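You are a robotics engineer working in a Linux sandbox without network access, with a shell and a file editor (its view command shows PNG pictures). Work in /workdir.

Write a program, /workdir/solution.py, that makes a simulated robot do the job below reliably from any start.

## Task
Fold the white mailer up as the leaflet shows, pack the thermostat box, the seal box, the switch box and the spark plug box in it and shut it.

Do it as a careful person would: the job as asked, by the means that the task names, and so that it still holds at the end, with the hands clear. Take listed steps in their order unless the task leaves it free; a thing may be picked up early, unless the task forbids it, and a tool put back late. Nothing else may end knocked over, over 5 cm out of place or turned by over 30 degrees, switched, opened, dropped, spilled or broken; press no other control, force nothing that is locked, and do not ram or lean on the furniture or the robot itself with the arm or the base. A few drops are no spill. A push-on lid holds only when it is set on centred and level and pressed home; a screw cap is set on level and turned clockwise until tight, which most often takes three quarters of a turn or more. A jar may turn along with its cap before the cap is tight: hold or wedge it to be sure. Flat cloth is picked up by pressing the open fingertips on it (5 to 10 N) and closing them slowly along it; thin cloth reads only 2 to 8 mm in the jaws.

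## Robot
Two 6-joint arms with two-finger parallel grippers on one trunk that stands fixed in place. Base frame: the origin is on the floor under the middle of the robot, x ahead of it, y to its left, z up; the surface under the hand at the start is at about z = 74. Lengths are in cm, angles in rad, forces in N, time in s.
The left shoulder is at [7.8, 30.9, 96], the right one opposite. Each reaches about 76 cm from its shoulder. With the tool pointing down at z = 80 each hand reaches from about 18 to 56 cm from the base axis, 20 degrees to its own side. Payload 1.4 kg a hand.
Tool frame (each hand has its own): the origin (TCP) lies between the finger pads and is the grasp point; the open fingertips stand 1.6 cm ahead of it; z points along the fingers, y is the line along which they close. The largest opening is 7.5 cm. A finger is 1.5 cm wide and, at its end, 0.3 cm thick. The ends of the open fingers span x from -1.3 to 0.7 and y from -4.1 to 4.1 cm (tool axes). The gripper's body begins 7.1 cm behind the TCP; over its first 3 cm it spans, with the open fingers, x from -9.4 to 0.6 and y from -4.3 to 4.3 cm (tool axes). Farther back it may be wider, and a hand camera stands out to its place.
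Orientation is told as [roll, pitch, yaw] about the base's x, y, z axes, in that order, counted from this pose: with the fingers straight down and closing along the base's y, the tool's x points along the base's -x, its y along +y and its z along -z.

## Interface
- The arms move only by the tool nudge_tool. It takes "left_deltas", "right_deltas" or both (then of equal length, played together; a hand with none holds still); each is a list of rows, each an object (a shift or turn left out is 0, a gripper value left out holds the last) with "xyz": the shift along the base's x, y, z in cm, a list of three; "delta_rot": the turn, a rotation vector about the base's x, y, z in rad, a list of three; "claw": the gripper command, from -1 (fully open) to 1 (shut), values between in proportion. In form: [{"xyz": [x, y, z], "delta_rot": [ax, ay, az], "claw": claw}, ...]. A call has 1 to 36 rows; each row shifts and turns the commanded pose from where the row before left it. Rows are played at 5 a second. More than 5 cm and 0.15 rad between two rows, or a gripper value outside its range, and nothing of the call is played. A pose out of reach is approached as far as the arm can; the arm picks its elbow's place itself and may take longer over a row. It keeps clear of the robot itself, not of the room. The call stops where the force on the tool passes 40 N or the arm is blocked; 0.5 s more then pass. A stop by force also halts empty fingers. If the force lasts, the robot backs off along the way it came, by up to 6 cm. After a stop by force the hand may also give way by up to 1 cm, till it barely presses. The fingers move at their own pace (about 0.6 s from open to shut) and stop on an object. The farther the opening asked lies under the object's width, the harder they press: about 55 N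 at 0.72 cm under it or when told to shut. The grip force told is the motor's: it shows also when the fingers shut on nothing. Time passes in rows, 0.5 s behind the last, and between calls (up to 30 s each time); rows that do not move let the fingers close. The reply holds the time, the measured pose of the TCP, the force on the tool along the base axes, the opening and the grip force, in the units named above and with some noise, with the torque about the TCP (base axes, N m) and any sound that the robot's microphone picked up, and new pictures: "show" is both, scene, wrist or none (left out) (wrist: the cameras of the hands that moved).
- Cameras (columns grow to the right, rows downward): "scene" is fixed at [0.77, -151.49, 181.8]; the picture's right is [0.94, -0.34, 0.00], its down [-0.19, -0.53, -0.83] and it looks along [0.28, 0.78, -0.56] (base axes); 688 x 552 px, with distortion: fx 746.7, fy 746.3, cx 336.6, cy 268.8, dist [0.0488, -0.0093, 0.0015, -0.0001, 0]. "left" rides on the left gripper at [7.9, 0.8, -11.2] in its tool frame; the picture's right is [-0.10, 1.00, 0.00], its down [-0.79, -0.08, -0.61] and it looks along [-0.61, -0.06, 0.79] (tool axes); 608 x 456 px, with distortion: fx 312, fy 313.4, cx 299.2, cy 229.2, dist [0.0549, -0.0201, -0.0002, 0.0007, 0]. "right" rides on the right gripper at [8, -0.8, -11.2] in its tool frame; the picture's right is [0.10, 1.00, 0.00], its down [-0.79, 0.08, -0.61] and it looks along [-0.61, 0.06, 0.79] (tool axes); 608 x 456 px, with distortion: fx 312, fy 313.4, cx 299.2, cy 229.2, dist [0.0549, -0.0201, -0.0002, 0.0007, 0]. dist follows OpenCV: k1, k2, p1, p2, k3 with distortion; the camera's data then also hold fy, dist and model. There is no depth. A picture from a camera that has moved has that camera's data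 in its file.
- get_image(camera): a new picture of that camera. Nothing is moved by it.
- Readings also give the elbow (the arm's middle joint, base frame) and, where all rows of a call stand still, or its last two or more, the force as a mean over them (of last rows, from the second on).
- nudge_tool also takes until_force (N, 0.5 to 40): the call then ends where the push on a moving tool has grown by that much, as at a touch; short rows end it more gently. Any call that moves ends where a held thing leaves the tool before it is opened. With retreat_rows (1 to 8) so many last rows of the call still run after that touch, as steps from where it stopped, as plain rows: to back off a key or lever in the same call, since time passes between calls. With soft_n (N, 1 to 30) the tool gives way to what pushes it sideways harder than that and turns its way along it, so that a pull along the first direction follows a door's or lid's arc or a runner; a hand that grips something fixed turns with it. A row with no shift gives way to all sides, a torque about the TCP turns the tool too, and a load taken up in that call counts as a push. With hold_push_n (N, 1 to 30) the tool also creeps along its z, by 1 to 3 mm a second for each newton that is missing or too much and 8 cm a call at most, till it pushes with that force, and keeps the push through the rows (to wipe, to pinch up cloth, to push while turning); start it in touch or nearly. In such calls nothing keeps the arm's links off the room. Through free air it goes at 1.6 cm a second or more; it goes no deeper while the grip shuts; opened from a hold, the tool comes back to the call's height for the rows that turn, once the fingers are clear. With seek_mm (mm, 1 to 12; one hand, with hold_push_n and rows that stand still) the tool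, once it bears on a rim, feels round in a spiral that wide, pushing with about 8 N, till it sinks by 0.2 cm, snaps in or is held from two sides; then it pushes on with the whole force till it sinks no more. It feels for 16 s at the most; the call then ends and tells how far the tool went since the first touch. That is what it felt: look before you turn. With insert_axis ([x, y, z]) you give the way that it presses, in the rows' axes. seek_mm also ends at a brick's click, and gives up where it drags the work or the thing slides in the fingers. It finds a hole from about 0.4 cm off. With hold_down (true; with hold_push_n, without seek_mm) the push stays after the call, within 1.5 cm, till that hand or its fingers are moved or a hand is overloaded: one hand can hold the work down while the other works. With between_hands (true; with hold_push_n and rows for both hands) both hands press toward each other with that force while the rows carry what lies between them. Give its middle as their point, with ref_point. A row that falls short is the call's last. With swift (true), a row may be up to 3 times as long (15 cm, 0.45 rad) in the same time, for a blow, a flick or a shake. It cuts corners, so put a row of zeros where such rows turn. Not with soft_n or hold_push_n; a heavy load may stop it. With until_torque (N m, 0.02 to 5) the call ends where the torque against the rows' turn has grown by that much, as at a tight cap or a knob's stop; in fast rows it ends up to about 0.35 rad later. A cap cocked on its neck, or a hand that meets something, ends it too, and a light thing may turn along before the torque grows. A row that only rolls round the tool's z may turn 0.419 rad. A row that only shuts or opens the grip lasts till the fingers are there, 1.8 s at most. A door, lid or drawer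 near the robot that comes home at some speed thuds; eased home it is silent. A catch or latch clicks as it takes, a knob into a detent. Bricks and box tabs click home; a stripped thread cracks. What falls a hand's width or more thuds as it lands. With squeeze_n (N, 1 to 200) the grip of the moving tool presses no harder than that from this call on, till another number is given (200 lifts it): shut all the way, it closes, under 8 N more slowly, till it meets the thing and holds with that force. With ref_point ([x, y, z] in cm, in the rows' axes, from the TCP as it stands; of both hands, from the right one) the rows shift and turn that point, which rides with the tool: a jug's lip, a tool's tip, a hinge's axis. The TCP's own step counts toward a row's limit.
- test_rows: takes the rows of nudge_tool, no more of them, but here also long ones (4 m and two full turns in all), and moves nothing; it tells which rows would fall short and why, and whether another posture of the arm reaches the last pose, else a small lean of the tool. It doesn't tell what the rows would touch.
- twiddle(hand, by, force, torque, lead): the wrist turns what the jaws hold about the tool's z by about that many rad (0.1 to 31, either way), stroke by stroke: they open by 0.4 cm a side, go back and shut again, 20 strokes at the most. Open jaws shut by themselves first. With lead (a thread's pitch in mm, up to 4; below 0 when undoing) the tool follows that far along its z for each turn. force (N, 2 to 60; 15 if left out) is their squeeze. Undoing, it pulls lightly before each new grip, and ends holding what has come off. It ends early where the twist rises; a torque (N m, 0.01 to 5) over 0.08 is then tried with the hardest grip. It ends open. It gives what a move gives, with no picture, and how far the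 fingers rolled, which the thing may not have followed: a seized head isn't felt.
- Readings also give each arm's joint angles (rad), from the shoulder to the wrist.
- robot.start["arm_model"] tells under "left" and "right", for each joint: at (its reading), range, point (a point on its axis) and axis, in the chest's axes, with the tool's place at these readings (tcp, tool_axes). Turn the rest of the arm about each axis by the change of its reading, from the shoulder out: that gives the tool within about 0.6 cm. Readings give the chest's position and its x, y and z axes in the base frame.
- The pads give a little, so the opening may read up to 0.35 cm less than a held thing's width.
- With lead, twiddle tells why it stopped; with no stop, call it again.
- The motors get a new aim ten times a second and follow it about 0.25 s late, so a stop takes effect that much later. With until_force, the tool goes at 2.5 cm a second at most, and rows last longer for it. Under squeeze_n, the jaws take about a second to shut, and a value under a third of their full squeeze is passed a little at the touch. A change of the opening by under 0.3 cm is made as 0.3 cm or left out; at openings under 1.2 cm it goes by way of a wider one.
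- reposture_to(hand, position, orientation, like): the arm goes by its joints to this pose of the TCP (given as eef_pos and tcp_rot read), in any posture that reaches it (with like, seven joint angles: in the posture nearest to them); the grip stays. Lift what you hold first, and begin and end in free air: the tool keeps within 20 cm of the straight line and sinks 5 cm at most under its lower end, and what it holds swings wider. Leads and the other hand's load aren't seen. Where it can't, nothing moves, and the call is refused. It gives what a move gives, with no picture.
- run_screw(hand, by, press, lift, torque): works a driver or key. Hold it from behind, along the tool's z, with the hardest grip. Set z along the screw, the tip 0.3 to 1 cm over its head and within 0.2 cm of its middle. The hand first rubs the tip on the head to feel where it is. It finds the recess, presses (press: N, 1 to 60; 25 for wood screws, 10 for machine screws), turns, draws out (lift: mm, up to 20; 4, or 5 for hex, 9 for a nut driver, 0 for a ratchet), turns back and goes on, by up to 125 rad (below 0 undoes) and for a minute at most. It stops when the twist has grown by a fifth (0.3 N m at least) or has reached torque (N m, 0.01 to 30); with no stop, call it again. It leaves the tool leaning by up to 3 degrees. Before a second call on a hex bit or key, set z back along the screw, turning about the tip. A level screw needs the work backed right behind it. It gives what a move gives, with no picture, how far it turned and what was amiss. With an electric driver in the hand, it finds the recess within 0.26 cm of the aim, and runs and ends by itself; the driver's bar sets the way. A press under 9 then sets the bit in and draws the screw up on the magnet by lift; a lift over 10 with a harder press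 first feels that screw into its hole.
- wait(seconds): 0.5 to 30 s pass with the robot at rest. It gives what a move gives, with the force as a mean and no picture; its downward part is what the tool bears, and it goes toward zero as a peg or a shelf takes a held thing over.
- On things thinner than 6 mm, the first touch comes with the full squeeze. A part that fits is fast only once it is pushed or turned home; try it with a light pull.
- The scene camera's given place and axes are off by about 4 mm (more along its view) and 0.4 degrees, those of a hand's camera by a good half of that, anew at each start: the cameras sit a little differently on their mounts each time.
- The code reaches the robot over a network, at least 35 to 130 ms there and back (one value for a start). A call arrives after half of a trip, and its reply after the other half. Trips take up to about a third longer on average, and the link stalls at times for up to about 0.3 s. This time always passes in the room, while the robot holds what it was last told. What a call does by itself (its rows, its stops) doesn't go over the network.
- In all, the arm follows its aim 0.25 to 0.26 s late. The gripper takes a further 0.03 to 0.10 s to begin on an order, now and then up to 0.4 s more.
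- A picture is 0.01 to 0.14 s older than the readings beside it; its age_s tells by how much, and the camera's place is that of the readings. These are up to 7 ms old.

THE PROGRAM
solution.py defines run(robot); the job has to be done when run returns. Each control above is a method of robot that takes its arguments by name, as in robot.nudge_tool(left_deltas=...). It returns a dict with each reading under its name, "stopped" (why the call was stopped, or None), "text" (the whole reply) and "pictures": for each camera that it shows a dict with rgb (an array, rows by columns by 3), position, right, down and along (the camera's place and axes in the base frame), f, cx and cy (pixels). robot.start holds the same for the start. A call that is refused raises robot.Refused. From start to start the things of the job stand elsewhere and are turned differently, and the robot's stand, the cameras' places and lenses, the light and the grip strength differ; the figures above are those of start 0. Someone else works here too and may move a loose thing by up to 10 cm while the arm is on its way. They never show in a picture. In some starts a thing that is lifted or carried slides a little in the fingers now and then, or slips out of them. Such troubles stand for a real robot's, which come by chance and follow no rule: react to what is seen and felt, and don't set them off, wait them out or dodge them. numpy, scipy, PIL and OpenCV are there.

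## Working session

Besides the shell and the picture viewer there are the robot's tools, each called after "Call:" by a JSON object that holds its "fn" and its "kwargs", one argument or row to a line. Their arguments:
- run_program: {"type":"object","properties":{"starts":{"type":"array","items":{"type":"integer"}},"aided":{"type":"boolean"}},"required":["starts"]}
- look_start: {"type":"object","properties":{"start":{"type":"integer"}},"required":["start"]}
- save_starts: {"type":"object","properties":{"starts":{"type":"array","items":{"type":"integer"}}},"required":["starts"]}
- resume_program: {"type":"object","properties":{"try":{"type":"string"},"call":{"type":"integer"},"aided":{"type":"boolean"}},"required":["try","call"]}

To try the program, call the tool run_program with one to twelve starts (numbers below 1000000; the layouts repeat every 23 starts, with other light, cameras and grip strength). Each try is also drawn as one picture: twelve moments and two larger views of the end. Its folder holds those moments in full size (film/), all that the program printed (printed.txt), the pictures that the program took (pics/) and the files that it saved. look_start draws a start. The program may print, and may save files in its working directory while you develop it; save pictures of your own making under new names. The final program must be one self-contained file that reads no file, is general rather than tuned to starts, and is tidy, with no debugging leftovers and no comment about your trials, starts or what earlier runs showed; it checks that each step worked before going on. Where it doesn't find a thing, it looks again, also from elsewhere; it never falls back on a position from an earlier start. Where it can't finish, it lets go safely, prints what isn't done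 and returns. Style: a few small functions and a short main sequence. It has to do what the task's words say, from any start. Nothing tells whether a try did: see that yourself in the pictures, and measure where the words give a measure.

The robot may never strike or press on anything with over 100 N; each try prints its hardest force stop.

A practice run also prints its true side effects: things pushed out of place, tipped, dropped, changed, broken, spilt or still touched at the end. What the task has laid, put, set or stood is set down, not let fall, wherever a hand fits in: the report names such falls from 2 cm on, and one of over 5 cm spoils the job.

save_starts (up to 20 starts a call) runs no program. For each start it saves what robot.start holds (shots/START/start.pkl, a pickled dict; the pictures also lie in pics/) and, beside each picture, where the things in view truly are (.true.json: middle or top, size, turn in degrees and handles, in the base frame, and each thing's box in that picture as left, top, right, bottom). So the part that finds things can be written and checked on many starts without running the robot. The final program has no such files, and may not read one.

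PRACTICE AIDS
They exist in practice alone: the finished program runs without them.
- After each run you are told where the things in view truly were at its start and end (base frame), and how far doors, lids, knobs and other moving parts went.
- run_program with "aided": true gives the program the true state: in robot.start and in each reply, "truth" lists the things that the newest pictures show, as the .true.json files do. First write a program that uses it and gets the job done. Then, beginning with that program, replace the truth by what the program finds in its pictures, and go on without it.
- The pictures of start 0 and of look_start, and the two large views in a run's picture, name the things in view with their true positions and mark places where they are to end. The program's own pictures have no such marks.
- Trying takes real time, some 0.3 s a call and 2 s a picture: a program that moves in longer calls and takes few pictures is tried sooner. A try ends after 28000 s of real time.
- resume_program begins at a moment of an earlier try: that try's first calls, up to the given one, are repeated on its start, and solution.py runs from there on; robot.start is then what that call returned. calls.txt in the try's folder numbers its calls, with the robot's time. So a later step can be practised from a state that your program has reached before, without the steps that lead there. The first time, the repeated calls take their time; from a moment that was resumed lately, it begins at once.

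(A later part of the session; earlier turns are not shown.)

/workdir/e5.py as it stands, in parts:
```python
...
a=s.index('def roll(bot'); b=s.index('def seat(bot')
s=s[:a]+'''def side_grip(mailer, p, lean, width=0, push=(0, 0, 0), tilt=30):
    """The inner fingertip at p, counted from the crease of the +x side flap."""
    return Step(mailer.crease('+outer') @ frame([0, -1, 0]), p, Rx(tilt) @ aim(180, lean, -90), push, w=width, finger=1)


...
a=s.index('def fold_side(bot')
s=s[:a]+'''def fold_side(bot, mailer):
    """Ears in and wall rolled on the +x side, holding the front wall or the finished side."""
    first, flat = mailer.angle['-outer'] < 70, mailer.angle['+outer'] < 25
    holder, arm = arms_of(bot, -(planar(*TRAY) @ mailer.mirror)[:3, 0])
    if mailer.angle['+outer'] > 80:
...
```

View /tmp/a.png

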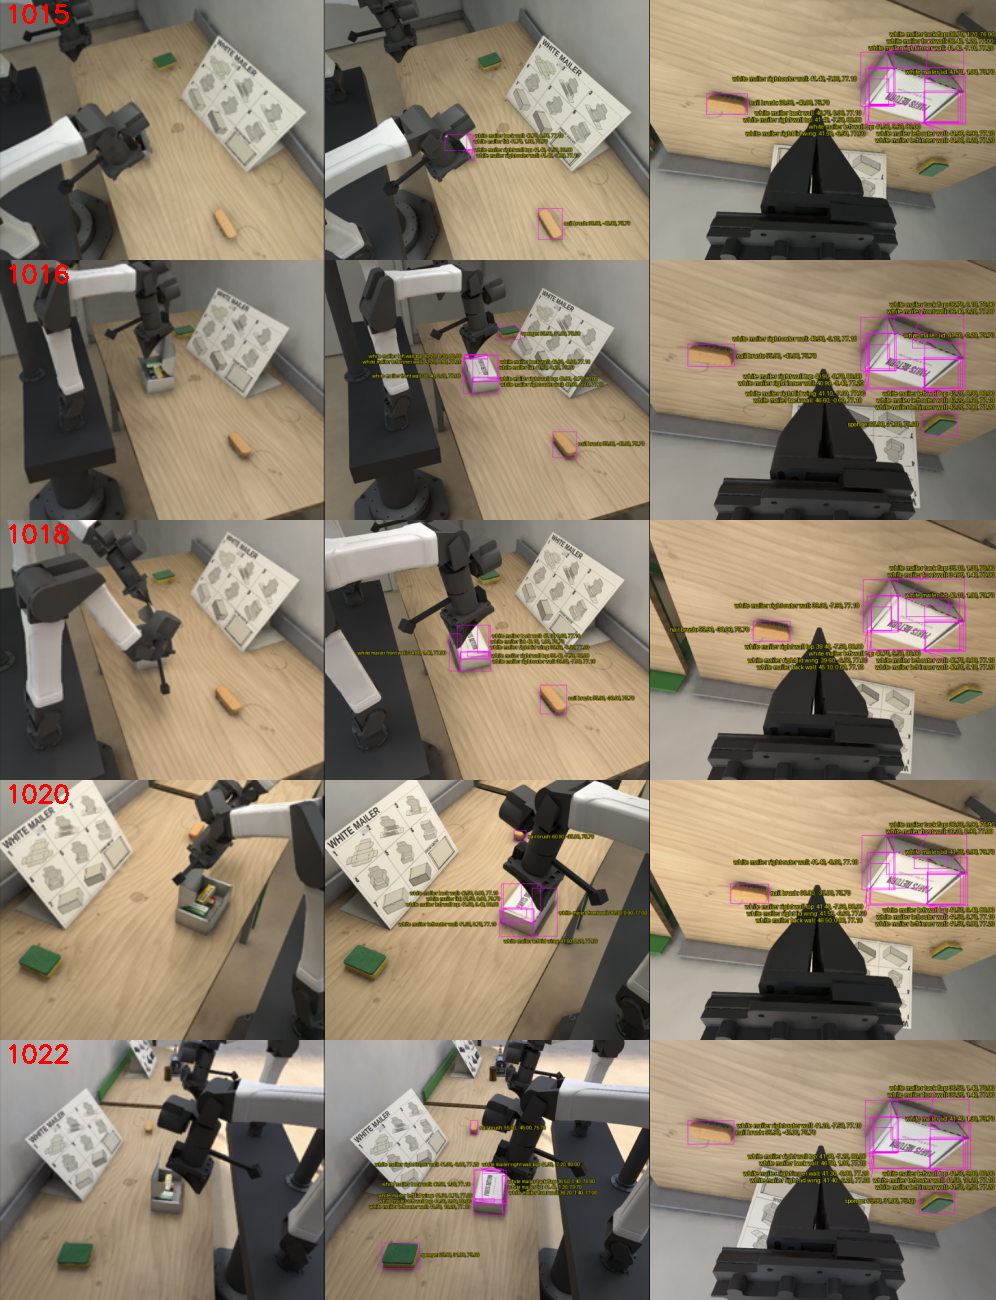

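Call:
{"fn": "run_program", "kwargs": {
  "starts": [1023,1025,1027,1029,1032,1034]
}}

```text
start 1023: the program ran to its end; ended at 896 s after 561 calls; force stops 0; side effects: none; picture: runs/071_start1023/film.png
truly, at the start (base frame, cm): white mailer middle [48.6, -0.5, 74.1], turned 107.0 degrees; thermostat box middle [29.9, 34.8, 75.3], turned 179.0 degrees; white mailer inside top [48.3, -0.6, 74.3], turned 107.0 degrees; seal box middle [44.3, 32.7, 74.9], turned -87.0 degrees; switch box middle [51.6, -46.1, 75.3], turned -164.0 degrees; spark plug box middle [32.8, -33.3, 75.1], turned -158.0 degrees; white mailer right lid wing middle [30.5, 4.2, 74.1], turned to 0.0 degrees (shut 90.0, open 0.0); white mailer tuck flap middle [26.2, -7.4, 74.1], turned to -0.0 degrees (shut 90.0, open 0.0); white mailer left lid wing middle [36.3, -14.6, 74.1], turned to 0.0 degrees (shut 90.0, open 0.0); white mailer right back ear middle [37.9, 7.5, 74.1], turned to 0.0 degrees (shut 90.0, open 0.0); white mailer lid middle [33.4, -5.2, 74.1], turned to -0.0 degrees (shut 90.0, open 0.0); white mailer back wall middle [40.9, -2.8, 74.1], turned to -0.0 degrees (shut 90.0, open 0.0); white mailer left back ear middle [44.3, -13.1, 74.1], turned to 0.0 degrees (shut 90.0, open 0.0); white mailer right wall top middle [44.2, 13.9, 74.1], turned to -0.0 degrees (shut 90.0, open 0.0); white mailer right outer wall middle [45.2, 10.8, 74.1], turned to -0.0 degrees (shut 90.0, open 0.0); white mailer right inner wall middle [43.3, 16.9, 74.1], turned to -0.0 degrees (shut 90.0, open 0.0)
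truly, at the end (base frame, cm): white mailer left wall top middle [39.8, 8.4, 80.0], turned to 83.1 degrees (shut 90.0, open 0.0); white mailer right wall top middle [39.4, -8.7, 80.0], turned to 80.0 degrees (shut 90.0, open 0.0); white mailer left outer wall middle [39.8, 8.7, 77.1], turned to 89.6 degrees (shut 90.0, open 0.0); white mailer right outer wall middle [39.4, -9.0, 77.1], turned to 89.6 degrees (shut 90.0, open 0.0); white mailer left inner wall middle [39.8, 8.0, 77.2], turned to 96.1 degrees (shut 90.0, open 0.0); white mailer left lid wing middle [39.9, 7.4, 77.6], turned to 94.3 degrees (shut 90.0, open 0.0); white mailer right inner wall middle [39.4, -8.3, 77.3], turned to 99.2 degrees (shut 90.0, open 0.0); white mailer right lid wing middle [39.5, -7.7, 77.6], turned to 94.1 degrees (shut 90.0, open 0.0); white mailer lid middle [39.6, -0.2, 79.7], turned to 91.5 degrees (shut 90.0, open 0.0); white mailer front wall middle [34.4, 0.0, 77.0], turned to 89.3 degrees (shut 90.0, open 0.0); white mailer tuck flap middle [34.7, 0.0, 76.9], turned to 88.1 degrees (shut 90.0, open 0.0); nail brush middle [50.5, -34.5, 75.7], turned -85.0 degrees; white mailer back wall middle [44.7, -0.3, 77.1], turned to 91.2 degrees (shut 90.0, open 0.0); sponge middle [60.9, 41.0, 75.6]
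truly, parts that move: white mailer right lid wing turns from 90 (shut) to 0 (open) degrees: 0 at the start, -1.3 to 164.7 on the way, 94.1 at the end; white mailer tuck flap turns from 90 (shut) to 0 (open) degrees: -0 at the start, -0 to 128.2 on the way, 88.1 at the end; white mailer left lid wing turns from 90 (shut) to 0 (open) degrees: 0 at the start, -0.2 to 165 on the way, 94.3 at the end; white mailer right back ear turns from 90 (shut) to 0 (open) degrees: 0 at the start, -56.6 to 150.4 on the way, 89.5 at the end; white mailer lid turns from 90 (shut) to 0 (open) degrees: -0 at the start, -13 to 91.5 on the way, 91.5 at the end; white mailer back wall turns from 90 (shut) to 0 (open) degrees: -0 at the start, -0 to 154.4 on the way, 91.2 at the end; white mailer left back ear turns from 90 (shut) to 0 (open) degrees: 0 at the start, -56.6 to 143.9 on the way, 89.5 at the end; white mailer right wall top turns from 90 (shut) to 0 (open) degrees: -0 at the start, -0 to 98.9 on the way, 80 at the end

start 1025: the program ran to its end; ended at 881 s after 533 calls; force stops 1, the hardest at 40 N; side effects: none; picture: runs/071_start1025/film.png
truly, at the start (base frame, cm): white mailer middle [52.5, -5.0, 74.1], turned 65.0 degrees; thermostat box middle [40.0, 34.9, 75.3], turned 136.0 degrees; white mailer inside top [52.1, -4.8, 74.3], turned 65.0 degrees; seal box middle [53.4, 38.0, 74.9], turned -106.0 degrees; switch box middle [44.2, -42.3, 75.3], turned 80.0 degrees; spark plug box middle [34.1, -43.7, 75.1], turned 144.0 degrees; white mailer tuck flap middle [31.1, 4.7, 74.1], turned to -0.0 degrees (shut 90.0, open 0.0); white mailer left inner wall middle [45.0, -21.5, 74.1], turned to -0.0 degrees (shut 90.0, open 0.0);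 white mailer left back ear middle [40.8, -11.5, 74.1], turned to 0.0 degrees (shut 90.0, open 0.0); white mailer left wall top middle [46.3, -18.6, 74.1], turned to -0.0 degrees (shut 90.0, open 0.0); white mailer lid middle [38.0, 1.6, 74.1], turned to -0.0 degrees (shut 90.0, open 0.0); white mailer left lid wing middle [33.9, -7.3, 74.1], turned to 0.0 degrees (shut 90.0, open 0.0); white mailer left outer wall middle [47.6, -15.7, 74.1], turned to -0.0 degrees (shut 90.0, open 0.0); white mailer right lid wing middle [42.0, 10.5, 74.1], turned to 0.0 degrees (shut 90.0, open 0.0); white mailer back wall middle [45.1, -1.7, 74.1], turned to -0.0 degrees (shut 90.0, open 0.0); white mailer left front ear middle [55.2, -18.1, 74.1], turned to -0.0 degrees (shut 90.0, open 0.0)
truly, at the end (base frame, cm): white mailer middle [42.4, 1.0, 74.1], turned -87.0 degrees; thermostat box middle [53.5, 48.1, 75.3], turned 112.0 degrees; white mailer inside top [42.8, 1.0, 74.3], turned -87.0 degrees; seal box middle [60.2, 21.5, 74.9], turned -163.0 degrees; switch box middle [44.2, -42.3, 75.3], turned 80.0 degrees; spark plug box middle [34.1, -43.7, 75.1], turned 144.0 degrees; white mailer left lid wing middle [47.2, 11.1, 85.0], turned to -0.1 degrees (shut 90.0, open 0.0); white mailer right lid wing middle [48.3, -8.5, 85.0], turned to 1.3 degrees (shut 90.0, open 0.0); white mailer left inner wall middle [41.4, 18.4, 76.2], turned to 1.3 degrees (shut 90.0, open 0.0); white mailer right wall top middle [42.9, -7.6, 80.0], turned to 85.7 degrees (shut 90.0, open 0.0); white mailer left front ear middle [37.3, 11.3, 76.9], turned to 19.1 degrees (shut 90.0, open 0.0); white mailer tuck flap middle [47.0, 1.2, 92.3], turned to 19.0 degrees (shut 90.0, open 0.0); white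 mailer right front ear middle [40.0, -7.7, 77.0], turned to 89.4 degrees (shut 90.0, open 0.0); white mailer right outer wall middle [43.0, -7.9, 77.1], turned to 89.5 degrees (shut 90.0, open 0.0); white mailer left wall top middle [41.5, 15.9, 74.4], turned to 33.2 degrees (shut 90.0, open 0.0); white mailer right inner wall middle [42.9, -7.2, 77.2], turned to 93.6 degrees (shut 90.0, open 0.0)
truly, parts that move: white mailer tuck flap turns from 90 (shut) to 0 (open) degrees: -0 at the start, -0 to 48.5 on the way, 19 at the end; white mailer left inner wall turns from 90 (shut) to 0 (open) degrees: -0 at the start, -0.6 to 9 on the way, 1.3 at the end; white mailer left back ear turns from 90 (shut) to 0 (open) degrees: 0 at the start, -47.2 to 158.8 on the way, 72.7 at the end; white mailer left wall top turns from 90 (shut) to 0 (open) degrees: -0 at the start, -0 to 33.2 on the way, 33.2 at the end; white mailer lid turns from 90 (shut) to 0 (open) degrees: -0 at the start, -11.3 to 1.6 on the way, -0.3 at the end; white mailer left lid wing turns from 90 (shut) to 0 (open) degrees: 0 at the start, -1.4 to 1.3 on the way, -0.1 at the end; white mailer left outer wall turns from 90 (shut) to 0 (open) degrees: -0 at the start, -0.1 to 4.5 on the way, 0.8 at the end; white mailer right lid wing turns from 90 (shut) to 0 (open) degrees: 0 at the start, 0 to 1.5 on the way, 1.3 at the end
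Stopped: the mailer is not where it was. Not done: fold the second side, pack the thermostat box, pack the switch box, pack the seal box, pack the spark plug box, fold the left wing, fold the right wing, fold the tuck flap, shut the lid

start 1027: the program ran to its end; ended at 1090 s after 688 calls; force stops 0; side effects: none; picture: runs/071_start1027/film.png
truly, at the start (base frame, cm): white mailer middle [42.2, 12.2, 74.1], turned -156.0 degrees; thermostat box middle [40.5, 48.2, 75.3], turned -108.0 degrees; white mailer inside top [42.4, 11.8, 74.3], turned -156.0 degrees; seal box middle [38.9, 37.2, 74.9], turned -101.0 degrees; switch box middle [34.5, -24.8, 75.3], turned -8.0 degrees; spark plug box middle [31.8, -14.1, 75.1], turned 59.0 degrees; white mailer right inner wall middle [25.7, 4.8, 74.1], turned to -0.0 degrees (shut 90.0, open 0.0); white mailer right wall top middle [28.5, 6.1, 74.1], turned to -0.0 degrees (shut 90.0, open 0.0); white mailer right back ear middle [35.6, 0.6, 74.1], turned to 0.0 degrees (shut 90.0, open 0.0); white mailer right outer wall middle [31.5, 7.4, 74.1], turned to -0.0 degrees (shut 90.0, open 0.0); white mailer right lid wing middle [39.8, -6.4, 74.1], turned to 0.0 degrees (shut 90.0, open 0.0); white mailer right front ear middle [29.2, 15.0, 74.1], turned to -0.0 degrees (shut 90.0, open 0.0); white mailer front wall middle [39.0, 19.5, 74.1], turned to 0.0 degrees (shut 90.0, open 0.0); white mailer back wall middle [45.5, 4.8, 74.1], turned to -0.0 degrees (shut 90.0, open 0.0); white mailer lid middle [48.7, -2.4, 74.1], turned to -0.0 degrees (shut 90.0, open 0.0); white mailer left front ear middle [48.9, 23.8, 74.1], turned to -0.0 degrees (shut 90.0, open 0.0)
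truly, at the end (base frame, cm): white mailer middle [40.7, -0.8, 74.1], turned -91.0 degrees; thermostat box middle [40.5, 48.2, 75.3], turned -108.0 degrees; white mailer inside top [41.1, -0.8, 74.3], turned -91.0 degrees; seal box middle [49.2, 43.5, 74.9], turned -162.0 degrees; switch box middle [52.8, -48.8, 75.3], turned -22.0 degrees; spark plug box middle [36.0, -48.3, 75.1], turned -31.0 degrees; white mailer left lid wing middle [46.3, 9.0, 85.0], turned to 0.3 degrees (shut 90.0, open 0.0); white mailer right lid wing middle [46.0, -10.7, 85.0], turned to 0.2 degrees (shut 90.0, open 0.0); white mailer left inner wall middle [40.9, 14.1, 78.5], turned to 68.7 degrees (shut 90.0, open 0.0); white mailer right front ear middle [35.1, -11.5, 76.9], turned to -0.4 degrees (shut 90.0, open 0.0); white mailer tuck flap middle [45.8, -0.9, 92.4], turned to 12.7 degrees (shut 90.0, open 0.0); white mailer left wall top middle [40.9, 14.0, 75.5], turned to 12.8 degrees (shut 90.0, open 0.0); white mailer left front ear middle [37.6, 7.9, 77.2], turned to 86.8 degrees (shut 90.0, open 0.0); white mailer right inner wall middle [40.5, -18.9, 74.3], turned to 0.2 degrees (shut 90.0, open 0.0); white mailer right wall top middle [40.6, -15.8, 74.2], turned to 0.4 degrees (shut 90.0, open 0.0); white mailer left outer wall middle [40.9, 10.9, 74.8], turned to 12.2 degrees (shut 90.0, open 0.0)
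truly, parts that move: white mailer right inner wall turns from 90 (shut) to 0 (open) degrees: -0 at the start, -0 to 0.2 on the way, 0.2 at the end; white mailer right wall top turns from 90 (shut) to 0 (open) degrees: -0 at the start, -0 to 0.4 on the way, 0.4 at the end; white mailer right back ear turns from 90 (shut) to 0 (open) degrees: 0 at the start, -55.8 to 0.2 on the way, -27.7 at the end; white mailer right outer wall turns from 90 (shut) to 0 (open) degrees: -0 at the start, -0 to 2.9 on the way, 0.7 at the end; white mailer right lid wing turns from 90 (shut) to 0 (open) degrees: 0 at the start, 0 to 0.2 on the way, 0.2 at the end; white mailer right front ear turns from 90 (shut) to 0 (open) degrees: -0 at the start, -13.9 to -0 on the way, -0.4 at the end; white mailer front wall turns from 90 (shut) to 0 (open) degrees: 0 at the start, 0 to 141.5 on the way, 83 at the end; white mailer back wall turns from 90 (shut) to 0 (open) degrees: -0 at the start, -0 to 154.2 on the way, 88.9 at the end
Stopped: it did not come out right. Not done: fold the first side, turn to the other side, fold the second side, pack the thermostat box, pack the switch box, pack the seal box, pack the spark plug box, fold the left wing, fold the right wing, fold the tuck flap, shut the lid

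start 1029: the program ran to its end; ended at 933 s after 586 calls; force stops 0; side effects: none; picture: runs/071_start1029/film.png
truly, at the start (base frame, cm): white mailer middle [44.0, 3.5, 74.1], turned 34.0 degrees; thermostat box middle [47.0, 42.7, 75.3], turned 179.0 degrees; white mailer inside top [43.8, 3.8, 74.3], turned 34.0 degrees; seal box middle [52.2, 29.8, 74.9], turned -32.0 degrees; switch box middle [42.8, -40.0, 75.3], turned 122.0 degrees; spark plug box middle [46.9, -26.7, 75.1], turned 97.0 degrees; white mailer left lid wing middle [26.9, 11.2, 74.1], turned to 0.0 degrees (shut 90.0, open 0.0); white mailer lid middle [35.0, 16.7, 74.1], turned to -0.0 degrees (shut 90.0, open 0.0); white mailer left inner wall middle [29.0, -6.7, 74.1], turned to -0.0 degrees (shut 90.0, open 0.0); white mailer left back ear middle [30.7, 4.0, 74.1], turned to 0.0 degrees (shut 90.0, open 0.0); white mailer left wall top middle [31.6, -4.9, 74.1], turned to -0.0 degrees (shut 90.0, open 0.0); white mailer tuck flap middle [30.8, 22.9, 74.1], turned to -0.0 degrees (shut 90.0, open 0.0); white mailer back wall middle [39.4, 10.2, 74.1], turned to -0.0 degrees (shut 90.0, open 0.0); white mailer left outer wall middle [34.3, -3.1, 74.1], turned to -0.0 degrees (shut 90.0, open 0.0); white mailer left front ear middle [39.6, -9.1, 74.1], turned to -0.0 degrees (shut 90.0, open 0.0); white mailer right lid wing middle [43.1, 22.2, 74.1], turned to 0.0 degrees (shut 90.0, open 0.0)
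truly, at the end (base frame, cm): white mailer left wall top middle [41.1, 10.9, 80.0], turned to 86.9 degrees (shut 90.0, open 0.0); white mailer right wall top middle [41.5, -6.1, 80.0], turned to 80.9 degrees (shut 90.0, open 0.0); white mailer left outer wall middle [41.1, 11.2, 77.1], turned to 89.5 degrees (shut 90.0, open 0.0); white mailer left inner wall middle [41.1, 10.5, 77.2], turned to 92.3 degrees (shut 90.0, open 0.0); white mailer left lid wing middle [41.2, 9.8, 77.6], turned to 97.2 degrees (shut 90.0, open 0.0); white mailer right outer wall middle [41.5, -6.5, 77.1], turned to 89.6 degrees (shut 90.0, open 0.0); white mailer right inner wall middle [41.5, -5.8, 77.2], turned to 98.3 degrees (shut 90.0, open 0.0); white mailer right lid wing middle [41.6, -5.1, 77.6], turned to 95.6 degrees (shut 90.0, open 0.0); white mailer lid middle [41.4, 2.4, 79.7], turned to 91.5 degrees (shut 90.0, open 0.0); white mailer front wall middle [36.1, 2.2, 77.0], turned to 89.2 degrees (shut 90.0, open 0.0); white mailer tuck flap middle [36.4, 2.2, 76.9], turned to 88.0 degrees (shut 90.0, open 0.0); white mailer back wall middle [46.4, 2.5, 77.1], turned to 91.2 degrees (shut 90.0, open 0.0); nail brush middle [60.9, -35.0, 75.7], turned -85.0 degrees
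truly, parts that move: white mailer left lid wing turns from 90 (shut) to 0 (open) degrees: 0 at the start, -1.3 to 168.3 on the way, 97.2 at the end; white mailer lid turns from 90 (shut) to 0 (open) degrees: -0 at the start, -9.9 to 91.5 on the way, 91.5 at the end; white mailer left inner wall turns from 90 (shut) to 0 (open) degrees: -0 at the start, -0 to 109.9 on the way, 92.3 at the end; white mailer left back ear turns from 90 (shut) to 0 (open) degrees: 0 at the start, -46 to 151.6 on the way, 89.5 at the end; white mailer left wall top turns from 90 (shut) to 0 (open) degrees: -0 at the start, -0 to 98.1 on the way, 86.9 at the end; white mailer tuck flap turns from 90 (shut) to 0 (open) degrees: -0 at the start, -0 to 116.4 on the way, 88 at the end; white mailer back wall turns from 90 (shut) to 0 (open) degrees: -0 at the start, -0 to 151.4 on the way, 91.2 at the end; white mailer left outer wall turns from 90 (shut) to 0 (open) degrees: -0 at the start, -0 to 90.1 on the way, 89.5 at the end

start 1032: the program ran to its end; ended at 946 s after 594 calls; force stops 0; side effects: none; picture: runs/071_start1032/film.png
truly, at the start (base frame, cm): white mailer middle [48.7, -6.7, 74.1], turned 163.0 degrees; thermostat box middle [41.6, 21.1, 75.3], turned -135.0 degrees; white mailer inside top [48.5, -7.1, 74.3], turned 163.0 degrees; seal box middle [45.3, 33.2, 74.9], turned 42.0 degrees; switch box middle [48.3, -41.3, 75.3], turned 33.0 degrees; spark plug box middle [60.1, -34.3, 75.1], turned -162.0 degrees; white mailer right front ear middle [40.6, 3.9, 74.1], turned to -0.0 degrees (shut 90.0, open 0.0); white mailer right inner wall middle [31.3, -1.5, 74.1], turned to -0.0 degrees (shut 90.0, open 0.0); white mailer right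 wall top middle [34.3, -2.4, 74.1], turned to -0.0 degrees (shut 90.0, open 0.0); white mailer right outer wall middle [37.4, -3.3, 74.1], turned to -0.0 degrees (shut 90.0, open 0.0); white mailer right lid wing middle [34.7, -19.2, 74.1], turned to 0.0 degrees (shut 90.0, open 0.0); white mailer right back ear middle [36.1, -11.2, 74.1], turned to 0.0 degrees (shut 90.0, open 0.0); white mailer front wall middle [51.0, 1.0, 74.1], turned to 0.0 degrees (shut 90.0, open 0.0); white mailer lid middle [44.1, -22.0, 74.1], turned to -0.0 degrees (shut 90.0, open 0.0); white mailer back wall middle [46.3, -14.4, 74.1], turned to -0.0 degrees (shut 90.0, open 0.0); white mailer tuck flap middle [41.9, -29.2, 74.1], turned to -0.0 degrees (shut 90.0, open 0.0)
truly, at the end (base frame, cm): white mailer left wall top middle [41.0, 8.9, 80.0], turned to 84.8 degrees (shut 90.0, open 0.0); white mailer right wall top middle [40.2, -8.1, 80.0], turned to 84.7 degrees (shut 90.0, open 0.0); white mailer left outer wall middle [41.0, 9.2, 77.1], turned to 89.5 degrees (shut 90.0, open 0.0); white mailer left inner wall middle [41.0, 8.5, 77.2], turned to 94.5 degrees (shut 90.0, open 0.0); white mailer left lid wing middle [41.1, 7.8, 77.6], turned to 96.1 degrees (shut 90.0, open 0.0); white mailer right outer wall middle [40.2, -8.5, 77.1], turned to 89.5 degrees (shut 90.0, open 0.0); white mailer right inner wall middle [40.2, -7.7, 77.2], turned to 94.6 degrees (shut 90.0, open 0.0); white mailer right lid wing middle [40.3, -7.1, 77.6], turned to 96.8 degrees (shut 90.0, open 0.0); white mailer lid middle [40.6, 0.4, 79.7], turned to 91.3 degrees (shut 90.0, open 0.0); white mailer front wall middle [35.4, 0.6, 77.0], turned to 89.1 degrees (shut 90.0, open 0.0); white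 mailer tuck flap middle [35.7, 0.6, 76.9], turned to 88.2 degrees (shut 90.0, open 0.0); white mailer back wall middle [45.7, 0.1, 77.1], turned to 91.3 degrees (shut 90.0, open 0.0)
truly, parts that move: white mailer right front ear turns from 90 (shut) to 0 (open) degrees: -0 at the start, -17.5 to 152.2 on the way, 89.4 at the end; white mailer right inner wall turns from 90 (shut) to 0 (open) degrees: -0 at the start, -0 to 110.8 on the way, 94.6 at the end; white mailer right wall top turns from 90 (shut) to 0 (open) degrees: -0 at the start, -0 to 99.3 on the way, 84.7 at the end; white mailer right outer wall turns from 90 (shut) to 0 (open) degrees: -0 at the start, -0 to 90.4 on the way, 89.5 at the end; white mailer right lid wing turns from 90 (shut) to 0 (open) degrees: 0 at the start, 0 to 167.3 on the way, 96.8 at the end; white mailer right back ear turns from 90 (shut) to 0 (open) degrees: 0 at the start, -59.2 to 149.2 on the way, 89.5 at the end; white mailer front wall turns from 90 (shut) to 0 (open) degrees: 0 at the start, 0 to 142.7 on the way, 89.1 at the end; white mailer lid turns from 90 (shut) to 0 (open) degrees: -0 at the start, -13.9 to 91.4 on the way, 91.3 at the end

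start 1034: the program ran to its end; ended at 931 s after 571 calls; force stops 0; side effects: none; picture: runs/071_start1034/film.png
truly, at the start (base frame, cm): white mailer middle [42.4, 10.5, 74.1], turned 141.0 degrees; thermostat box middle [53.8, 26.8, 75.3], turned 74.0 degrees; white mailer inside top [42.2, 10.2, 74.3], turned 141.0 degrees; seal box middle [44.3, 39.5, 74.9], turned -109.0 degrees; switch box middle [25.2, -36.2, 75.3], turned 12.0 degrees; spark plug box middle [42.8, -41.9, 75.1], turned 103.0 degrees; white mailer right outer wall middle [33.4, 18.0, 74.1], turned to -0.0 degrees (shut 90.0, open 0.0); white mailer right wall top middle [30.9, 20.0, 74.1], turned to -0.0 degrees (shut 90.0, open 0.0); white mailer right inner wall middle [28.4, 22.0, 74.1], turned to -0.0 degrees (shut 90.0, open 0.0); white mailer right front ear middle [39.2, 23.4, 74.1], turned to -0.0 degrees (shut 90.0, open 0.0); white mailer right back ear middle [29.1, 11.2, 74.1], turned to 0.0 degrees (shut 90.0, open 0.0); white mailer front wall middle [47.5, 16.7, 74.1], turned to 0.0 degrees (shut 90.0, open 0.0); white mailer tuck flap middle [27.6, -7.6, 74.1], turned to -0.0 degrees (shut 90.0, open 0.0); white mailer back wall middle [37.3, 4.3, 74.1], turned to -0.0 degrees (shut 90.0, open 0.0); white mailer lid middle [32.3, -1.8, 74.1], turned to -0.0 degrees (shut 90.0, open 0.0); white mailer right lid wing middle [24.7, 4.4, 74.1], turned to 0.0 degrees (shut 90.0, open 0.0)
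truly, at the end (base frame, cm): white mailer left wall top middle [39.3, 9.5, 80.0], turned to 85.0 degrees (shut 90.0, open 0.0); white mailer right wall top middle [38.6, -7.5, 80.0], turned to 83.6 degrees (shut 90.0, open 0.0); white mailer left outer wall middle [39.3, 9.9, 77.1], turned to 89.5 degrees (shut 90.0, open 0.0); white mailer right outer wall middle [38.6, -7.8, 77.1], turned to 89.6 degrees (shut 90.0, open 0.0); white mailer left lid wing middle [39.3, 8.5, 77.6], turned to 94.3 degrees (shut 90.0, open 0.0); white mailer left inner wall middle [39.2, 9.1, 77.2], turned to 94.3 degrees (shut 90.0, open 0.0); white mailer right inner wall middle [38.6, -7.1, 77.2], turned to 95.7 degrees (shut 90.0, open 0.0); white mailer right lid wing middle [38.7, -6.5, 77.6], turned to 94.9 degrees (shut 90.0, open 0.0); white mailer lid middle [39.0, 1.0, 79.7], turned to 91.1 degrees (shut 90.0, open 0.0); white mailer front wall middle [33.8, 1.2, 77.0], turned to 89.2 degrees (shut 90.0, open 0.0); white mailer tuck flap middle [34.1, 1.2, 77.0], turned to 88.5 degrees (shut 90.0, open 0.0); white mailer back wall middle [44.0, 0.8, 77.1], turned to 91.3 degrees (shut 90.0, open 0.0); nail brush middle [55.0, -34.3, 75.7], turned -96.0 degrees; sponge middle [60.9, 41.0, 75.6]
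truly, parts that move: white mailer right outer wall turns from 90 (shut) to 0 (open) degrees: -0 at the start, -0 to 90.4 on the way, 89.6 at the end; white mailer right wall top turns from 90 (shut) to 0 (open) degrees: -0 at the start, -0 to 99.2 on the way, 83.6 at the end; white mailer right inner wall turns from 90 (shut) to 0 (open) degrees: -0 at the start, -0 to 110.4 on the way, 95.7 at the end; white mailer right front ear turns from 90 (shut) to 0 (open) degrees: -0 at the start, -17.5 to 154.4 on the way, 89.4 at the end; white mailer right back ear turns from 90 (shut) to 0 (open) degrees: 0 at the start, -60.6 to 149.5 on the way, 89.5 at the end; white mailer front wall turns from 90 (shut) to 0 (open) degrees: 0 at the start, 0 to 142.7 on the way, 89.2 at the end; white mailer tuck flap turns from 90 (shut) to 0 (open) degrees: -0 at the start, -0 to 139.2 on the way, 88.5 at the end; white mailer back wall turns from 90 (shut) to 0 (open) degrees: -0 at the start, -0 to 155.6 on the way, 91.3 at the end
```

```bash
cd /workdir && cp solution.py bak/solution_071.py && STOP='pack the thermostat' ./build dev && ls runs/071_start1025 | tr '\n' ' '
```

```text
calls.txt film film.png pics printed.txt solution.py 
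```

Call:
{"fn": "run_program", "kwargs": {
  "starts": [1025,1027],
  "aided": true
}}

```text
start 1025: the program ran to its end; ended at 658 s after 391 calls; force stops 0; side effects: none; picture: runs/072_start1025/film.png
truly, at the start (base frame, cm): white mailer middle [52.5, -5.0, 74.1], turned 65.0 degrees; thermostat box middle [40.0, 34.9, 75.3], turned 136.0 degrees; white mailer inside top [52.1, -4.8, 74.3], turned 65.0 degrees; seal box middle [53.4, 38.0, 74.9], turned -106.0 degrees; switch box middle [44.2, -42.3, 75.3], turned 80.0 degrees; spark plug box middle [34.1, -43.7, 75.1], turned 144.0 degrees; white mailer tuck flap middle [31.1, 4.7, 74.1], turned to -0.0 degrees (shut 90.0, open 0.0); white mailer left inner wall middle [45.0, -21.5, 74.1], turned to -0.0 degrees (shut 90.0, open 0.0); white mailer left back ear middle [40.8, -11.5, 74.1], turned to 0.0 degrees (shut 90.0, open 0.0); white mailer left wall top middle [46.3, -18.6, 74.1], turned to -0.0 degrees (shut 90.0, open 0.0); white mailer lid middle [38.0, 1.6, 74.1], turned to -0.0 degrees (shut 90.0, open 0.0); white mailer left lid wing middle [33.9, -7.3, 74.1], turned to 0.0 degrees (shut 90.0, open 0.0); white mailer left outer wall middle [47.6, -15.7, 74.1], turned to -0.0 degrees (shut 90.0, open 0.0); white mailer right lid wing middle [42.0, 10.5, 74.1], turned to 0.0 degrees (shut 90.0, open 0.0); white mailer back wall middle [45.1, -1.7, 74.1], turned to -0.0 degrees (shut 90.0, open 0.0); white mailer left front ear middle [55.2, -18.1, 74.1], turned to -0.0 degrees (shut 90.0, open 0.0)
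truly, at the end (base frame, cm): white mailer middle [41.6, 0.8, 74.1], turned -88.0 degrees; thermostat box middle [53.2, 48.3, 75.3], turned 112.0 degrees; white mailer inside top [42.0, 0.8, 74.3], turned -88.0 degrees; seal box middle [60.1, 21.2, 74.9], turned -164.0 degrees; switch box middle [44.2, -42.3, 75.3], turned 80.0 degrees; spark plug box middle [34.1, -43.7, 75.1], turned 144.0 degrees; white mailer right lid wing middle [47.1, -8.8, 85.0], turned to 1.2 degrees (shut 90.0, open 0.0); white mailer left lid wing middle [46.5, 10.8, 85.0], turned to 0.7 degrees (shut 90.0, open 0.0); white mailer right wall top middle [41.9, -7.7, 80.0], turned to 81.4 degrees (shut 90.0, open 0.0); white mailer left wall top middle [41.4, 9.3, 80.0], turned to 82.0 degrees (shut 90.0, open 0.0); white mailer tuck flap middle [46.2, 1.0, 92.4], turned to 13.3 degrees (shut 90.0, open 0.0); white mailer right outer wall middle [41.9, -8.0, 77.1], turned to 89.6 degrees (shut 90.0, open 0.0); white mailer right inner wall middle [41.9, -7.3, 77.2], turned to 97.8 degrees (shut 90.0, open 0.0); white mailer left outer wall middle [41.4, 9.7, 77.1], turned to 89.6 degrees (shut 90.0, open 0.0); white mailer left inner wall middle [41.4, 9.0, 77.2], turned to 97.2 degrees (shut 90.0, open 0.0); white mailer right back ear middle [44.8, -7.6, 76.9], turned to 89.4 degrees (shut 90.0, open 0.0)
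truly, parts that move: white mailer tuck flap turns from 90 (shut) to 0 (open) degrees: -0 at the start, -0 to 40.9 on the way, 13.3 at the end; white mailer left inner wall turns from 90 (shut) to 0 (open) degrees: -0 at the start, -0.1 to 107.1 on the way, 97.2 at the end; white mailer left back ear turns from 90 (shut) to 0 (open) degrees: 0 at the start, -52 to 151.6 on the way, 89.4 at the end; white mailer left wall top turns from 90 (shut) to 0 (open) degrees: -0 at the start, -0.1 to 98.2 on the way, 82 at the end; white mailer lid turns from 90 (shut) to 0 (open) degrees: -0 at the start, -12.3 to 1.5 on the way, 0.9 at the end; white mailer left lid wing turns from 90 (shut) to 0 (open) degrees: 0 at the start, -0.4 to 0.9 on the way, 0.7 at the end; white mailer left outer wall turns from 90 (shut) to 0 (open) degrees: -0 at the start, -0 to 89.9 on the way, 89.6 at the end; white mailer right lid wing turns from 90 (shut) to 0 (open) degrees: 0 at the start, 0 to 1.2 on the way, 1.2 at the end

start 1027: the program ran to its end; ended at 596 s after 359 calls; force stops 0; side effects: none; picture: runs/072_start1027/film.png
truly, at the start (base frame, cm): white mailer middle [42.2, 12.2, 74.1], turned -156.0 degrees; thermostat box middle [40.5, 48.2, 75.3], turned -108.0 degrees; white mailer inside top [42.4, 11.8, 74.3], turned -156.0 degrees; seal box middle [38.9, 37.2, 74.9], turned -101.0 degrees; switch box middle [34.5, -24.8, 75.3], turned -8.0 degrees; spark plug box middle [31.8, -14.1, 75.1], turned 59.0 degrees; white mailer right inner wall middle [25.7, 4.8, 74.1], turned to -0.0 degrees (shut 90.0, open 0.0); white mailer right wall top middle [28.5, 6.1, 74.1], turned to -0.0 degrees (shut 90.0, open 0.0); white mailer right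 back ear middle [35.6, 0.6, 74.1], turned to 0.0 degrees (shut 90.0, open 0.0); white mailer right outer wall middle [31.5, 7.4, 74.1], turned to -0.0 degrees (shut 90.0, open 0.0); white mailer right lid wing middle [39.8, -6.4, 74.1], turned to 0.0 degrees (shut 90.0, open 0.0); white mailer right front ear middle [29.2, 15.0, 74.1], turned to -0.0 degrees (shut 90.0, open 0.0); white mailer front wall middle [39.0, 19.5, 74.1], turned to 0.0 degrees (shut 90.0, open 0.0); white mailer back wall middle [45.5, 4.8, 74.1], turned to -0.0 degrees (shut 90.0, open 0.0); white mailer lid middle [48.7, -2.4, 74.1], turned to -0.0 degrees (shut 90.0, open 0.0); white mailer left front ear middle [48.9, 23.8, 74.1], turned to -0.0 degrees (shut 90.0, open 0.0)
truly, at the end (base frame, cm): white mailer middle [40.8, -0.8, 74.1], turned -93.0 degrees; thermostat box middle [40.5, 48.2, 75.3], turned -108.0 degrees; white mailer inside top [41.2, -0.8, 74.3], turned -93.0 degrees; seal box middle [48.7, 43.7, 74.9], turned -162.0 degrees; switch box middle [52.9, -48.7, 75.3], turned -22.0 degrees; spark plug box middle [56.4, -40.5, 75.1], turned -11.0 degrees; white mailer right lid wing middle [45.6, -10.8, 85.0], turned to 0.7 degrees (shut 90.0, open 0.0); white mailer left lid wing middle [46.5, 8.8, 85.0], turned to 1.3 degrees (shut 90.0, open 0.0); white mailer left wall top middle [41.2, 7.7, 80.0], turned to 82.7 degrees (shut 90.0, open 0.0); white mailer right wall top middle [40.4, -9.3, 80.0], turned to 81.0 degrees (shut 90.0, open 0.0); white mailer tuck flap middle [45.5, -1.0, 92.4], turned to 13.2 degrees (shut 90.0, open 0.0); white mailer left outer wall middle [41.2, 8.1, 77.1], turned to 89.6 degrees (shut 90.0, open 0.0); white mailer right outer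 wall middle [40.4, -9.6, 77.1], turned to 89.6 degrees (shut 90.0, open 0.0); white mailer left inner wall middle [41.2, 7.3, 77.2], turned to 96.6 degrees (shut 90.0, open 0.0); white mailer right inner wall middle [40.4, -8.9, 77.2], turned to 98.2 degrees (shut 90.0, open 0.0); white mailer left back ear middle [44.2, 7.6, 76.9], turned to 89.4 degrees (shut 90.0, open 0.0)
truly, parts that move: white mailer right inner wall turns from 90 (shut) to 0 (open) degrees: -0 at the start, -0 to 110.4 on the way, 98.2 at the end; white mailer right wall top turns from 90 (shut) to 0 (open) degrees: -0 at the start, -0 to 98.3 on the way, 81 at the end; white mailer right back ear turns from 90 (shut) to 0 (open) degrees: 0 at the start, -52.5 to 147.8 on the way, 89.4 at the end; white mailer right outer wall turns from 90 (shut) to 0 (open) degrees: -0 at the start, -0 to 90 on the way, 89.6 at the end; white mailer right lid wing turns from 90 (shut) to 0 (open) degrees: 0 at the start, 0 to 0.7 on the way, 0.7 at the end; white mailer right front ear turns from 90 (shut) to 0 (open) degrees: -0 at the start, -13.9 to 156 on the way, 89.5 at the end; white mailer front wall turns from 90 (shut) to 0 (open) degrees: 0 at the start, 0 to 141.5 on the way, 90.2 at the end; white mailer back wall turns from 90 (shut) to 0 (open) degrees: -0 at the start, -0 to 153.2 on the way, 89 at the end
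```

```bash
cd /workdir; for s in 1025 1027; do ls runs/071_start$s/pics/*.png | wc -l; ls runs/071_start$s/pics | tail -4 | tr '\n' ' '; echo; awk '$4!="nudge_tool"{printf "%s:%s ", $1, substr($4,1,1)}' runs/071_start$s/calls.txt | tr ' ' '\n' | awk -F: '$1>225' | tr '\n' ' '; echo; done; grep "^##" runs/072_start1025/log.txt runs/072_start1027/log.txt | cut -d: -f2 | tr '\n' ' '; N=8 W=130 ./S 072
```

```text
113
583_left.json 583_left.png 584_right.json 584_right.png 
231:w 235:g 236:g 238:g 244:g 246:g 255:w 258:g 267:w 270:g 276:g 278:g 291:w 301:g 302:g 304:g 308:g 310:g 318:w 321:g 330:w 333:g 336:g 349:w 355:w 361:w 367:w 373:w 379:w 389:g 390:g 392:g 396:g 398:g 401:g 408:g 409:g 411:g 415:g 417:g 420:g 427:g 428:g 430:g 434:g 436:g 439:g 446:g 447:g 449:g 453:g 455:g 458:g 471:w 477:w 483:w 489:w 495:w 501:w 511:g 512:g 514:g 518:g 520:g 523:g 530:g 531:g 
120
742_left.json 742_left.png 743_right.json 743_right.png 
231:w 235:g 236:g 238:g 244:g 246:g 255:w 258:g 268:w 271:g 277:g 279:g 292:w 298:w 304:w 310:w 316:w 322:w 332:g 333:g 335:g 341:g 346:g 348:g 357:w 363:w 369:w 375:w 381:w 387:w 397:g 398:g 400:g 406:g 408:g 414:g 416:g 429:w 435:w 441:w 447:w 453:w 459:w 469:g 470:g 472:g 478:g 480:g 486:g 488:g 501:w 507:w 513:w 519:w 525:w 531:w 541:g 542:g 544:g 550:g 552:g 558:g 560:g 573:w 579:w 585:w 591:w 597:w 603:w 613:g 614:g 616:g 622:g 624:g 630:g 632:g 645:w 651:w 657:w 663:w 669:w 675:w 685:g 686:g 
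## 0 find the mailer (call 0) ## 1 make room (call 33) ## 2 fold the back wall (call 123) ## 3 fold the front wall (call 241) ## 4 fold the first side (call 266) ## 5 turn to the other side (call 332) ## 6 fold the second side (call 332) ## 0 find the mailer (call 0) ## 1 make room (call 33) ## 2 fold the back wall (call 147) ## 3 fold the front wall (call 211) ## 4 fold the first side (call 234) ## 5 turn to the other side (call 300) ## 6 fold the second side (call 300) == runs/072_start1025 389 t658 peels 7 drags 0
## 2 fold the back wall (call 123)
STUCK fold_back:1119>peel:1080 the edge of the front flap does not come up
## 6 fold the second side (call 332)
STOPPED
== runs/072_start1027 357 t595 peels 3 drags 0
## 6 fold the second side (call 300)
320   see r fold_side:1365>fold_ears:1290>fold_in:1272>approach:854>check_place:844 0.39/0.58 NO err(-0.70 0.86 1.3) sd 0.23 tuck 
STOPPED
```

```bash
cd /workdir && cat > pv.py <<'EOF'
import sys,glob,cv2,os,numpy as np
run='runs/'+sys.argv[1]
ns=[int(l.split()[0]) for l in open(run+'/calls.txt') if 'get_image' in l]
files=sorted(f for f in glob.glob(run+'/pics/*.png') if not f.endswith('scene.png') and not os.path.basename(f).startswith('000'))[-len(ns):]
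ims=[]
for n in map(int,sys.argv[2].split(',')):
    im=cv2.imread(files[ns.index(n)])[:340];cv2.putText(im,'%d %s'%(n,files[ns.index(n)][-9:-4]),(5,330),0,.7,(0,255,255),2);ims.append(im)
k=2
ims+=[ims[0]*0]*(-len(ims)%k);cv2.imwrite('/tmp/a.png',np.vstack([np.hstack(ims[i:i+k]) for i in range(0,len(ims),k)]))
EOF
python3 pv.py 071_start1025 321,333,336,389,390,398
```

```text
(no output)
```

View /tmp/a.png

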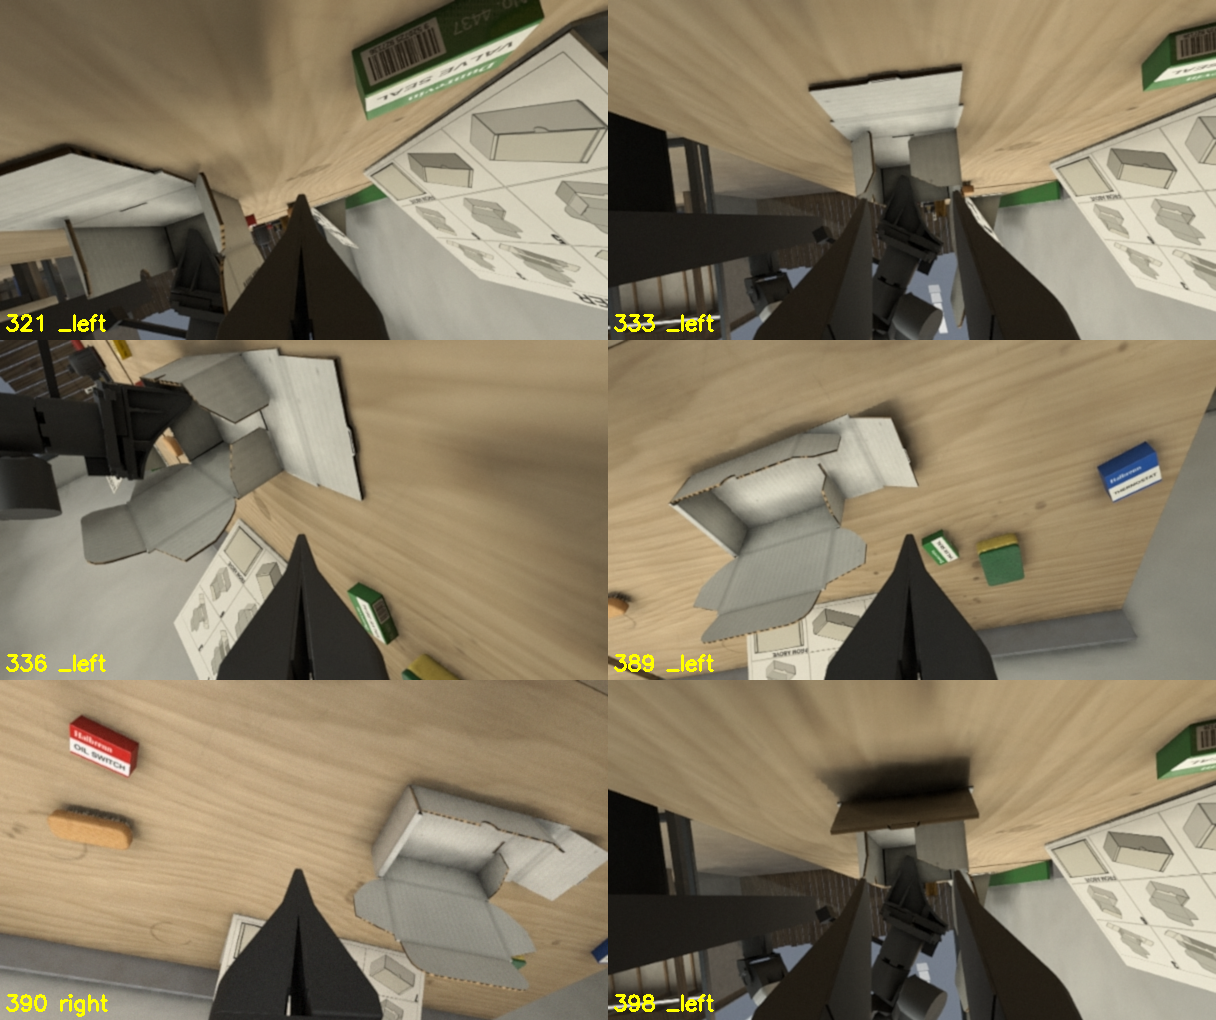

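```bash
cd /workdir && python3 pv.py 071_start1025 308,310 && cp /tmp/a.png /tmp/b.png && python3 pv.py 071_start1027 271,277,279,332,333,346 && python3 -c "
import cv2,numpy as np
cv2.imwrite('/tmp/a.png',np.vstack([cv2.imread('/tmp/b.png'),cv2.imread('/tmp/a.png')]))"
```

```text
(no output)
```

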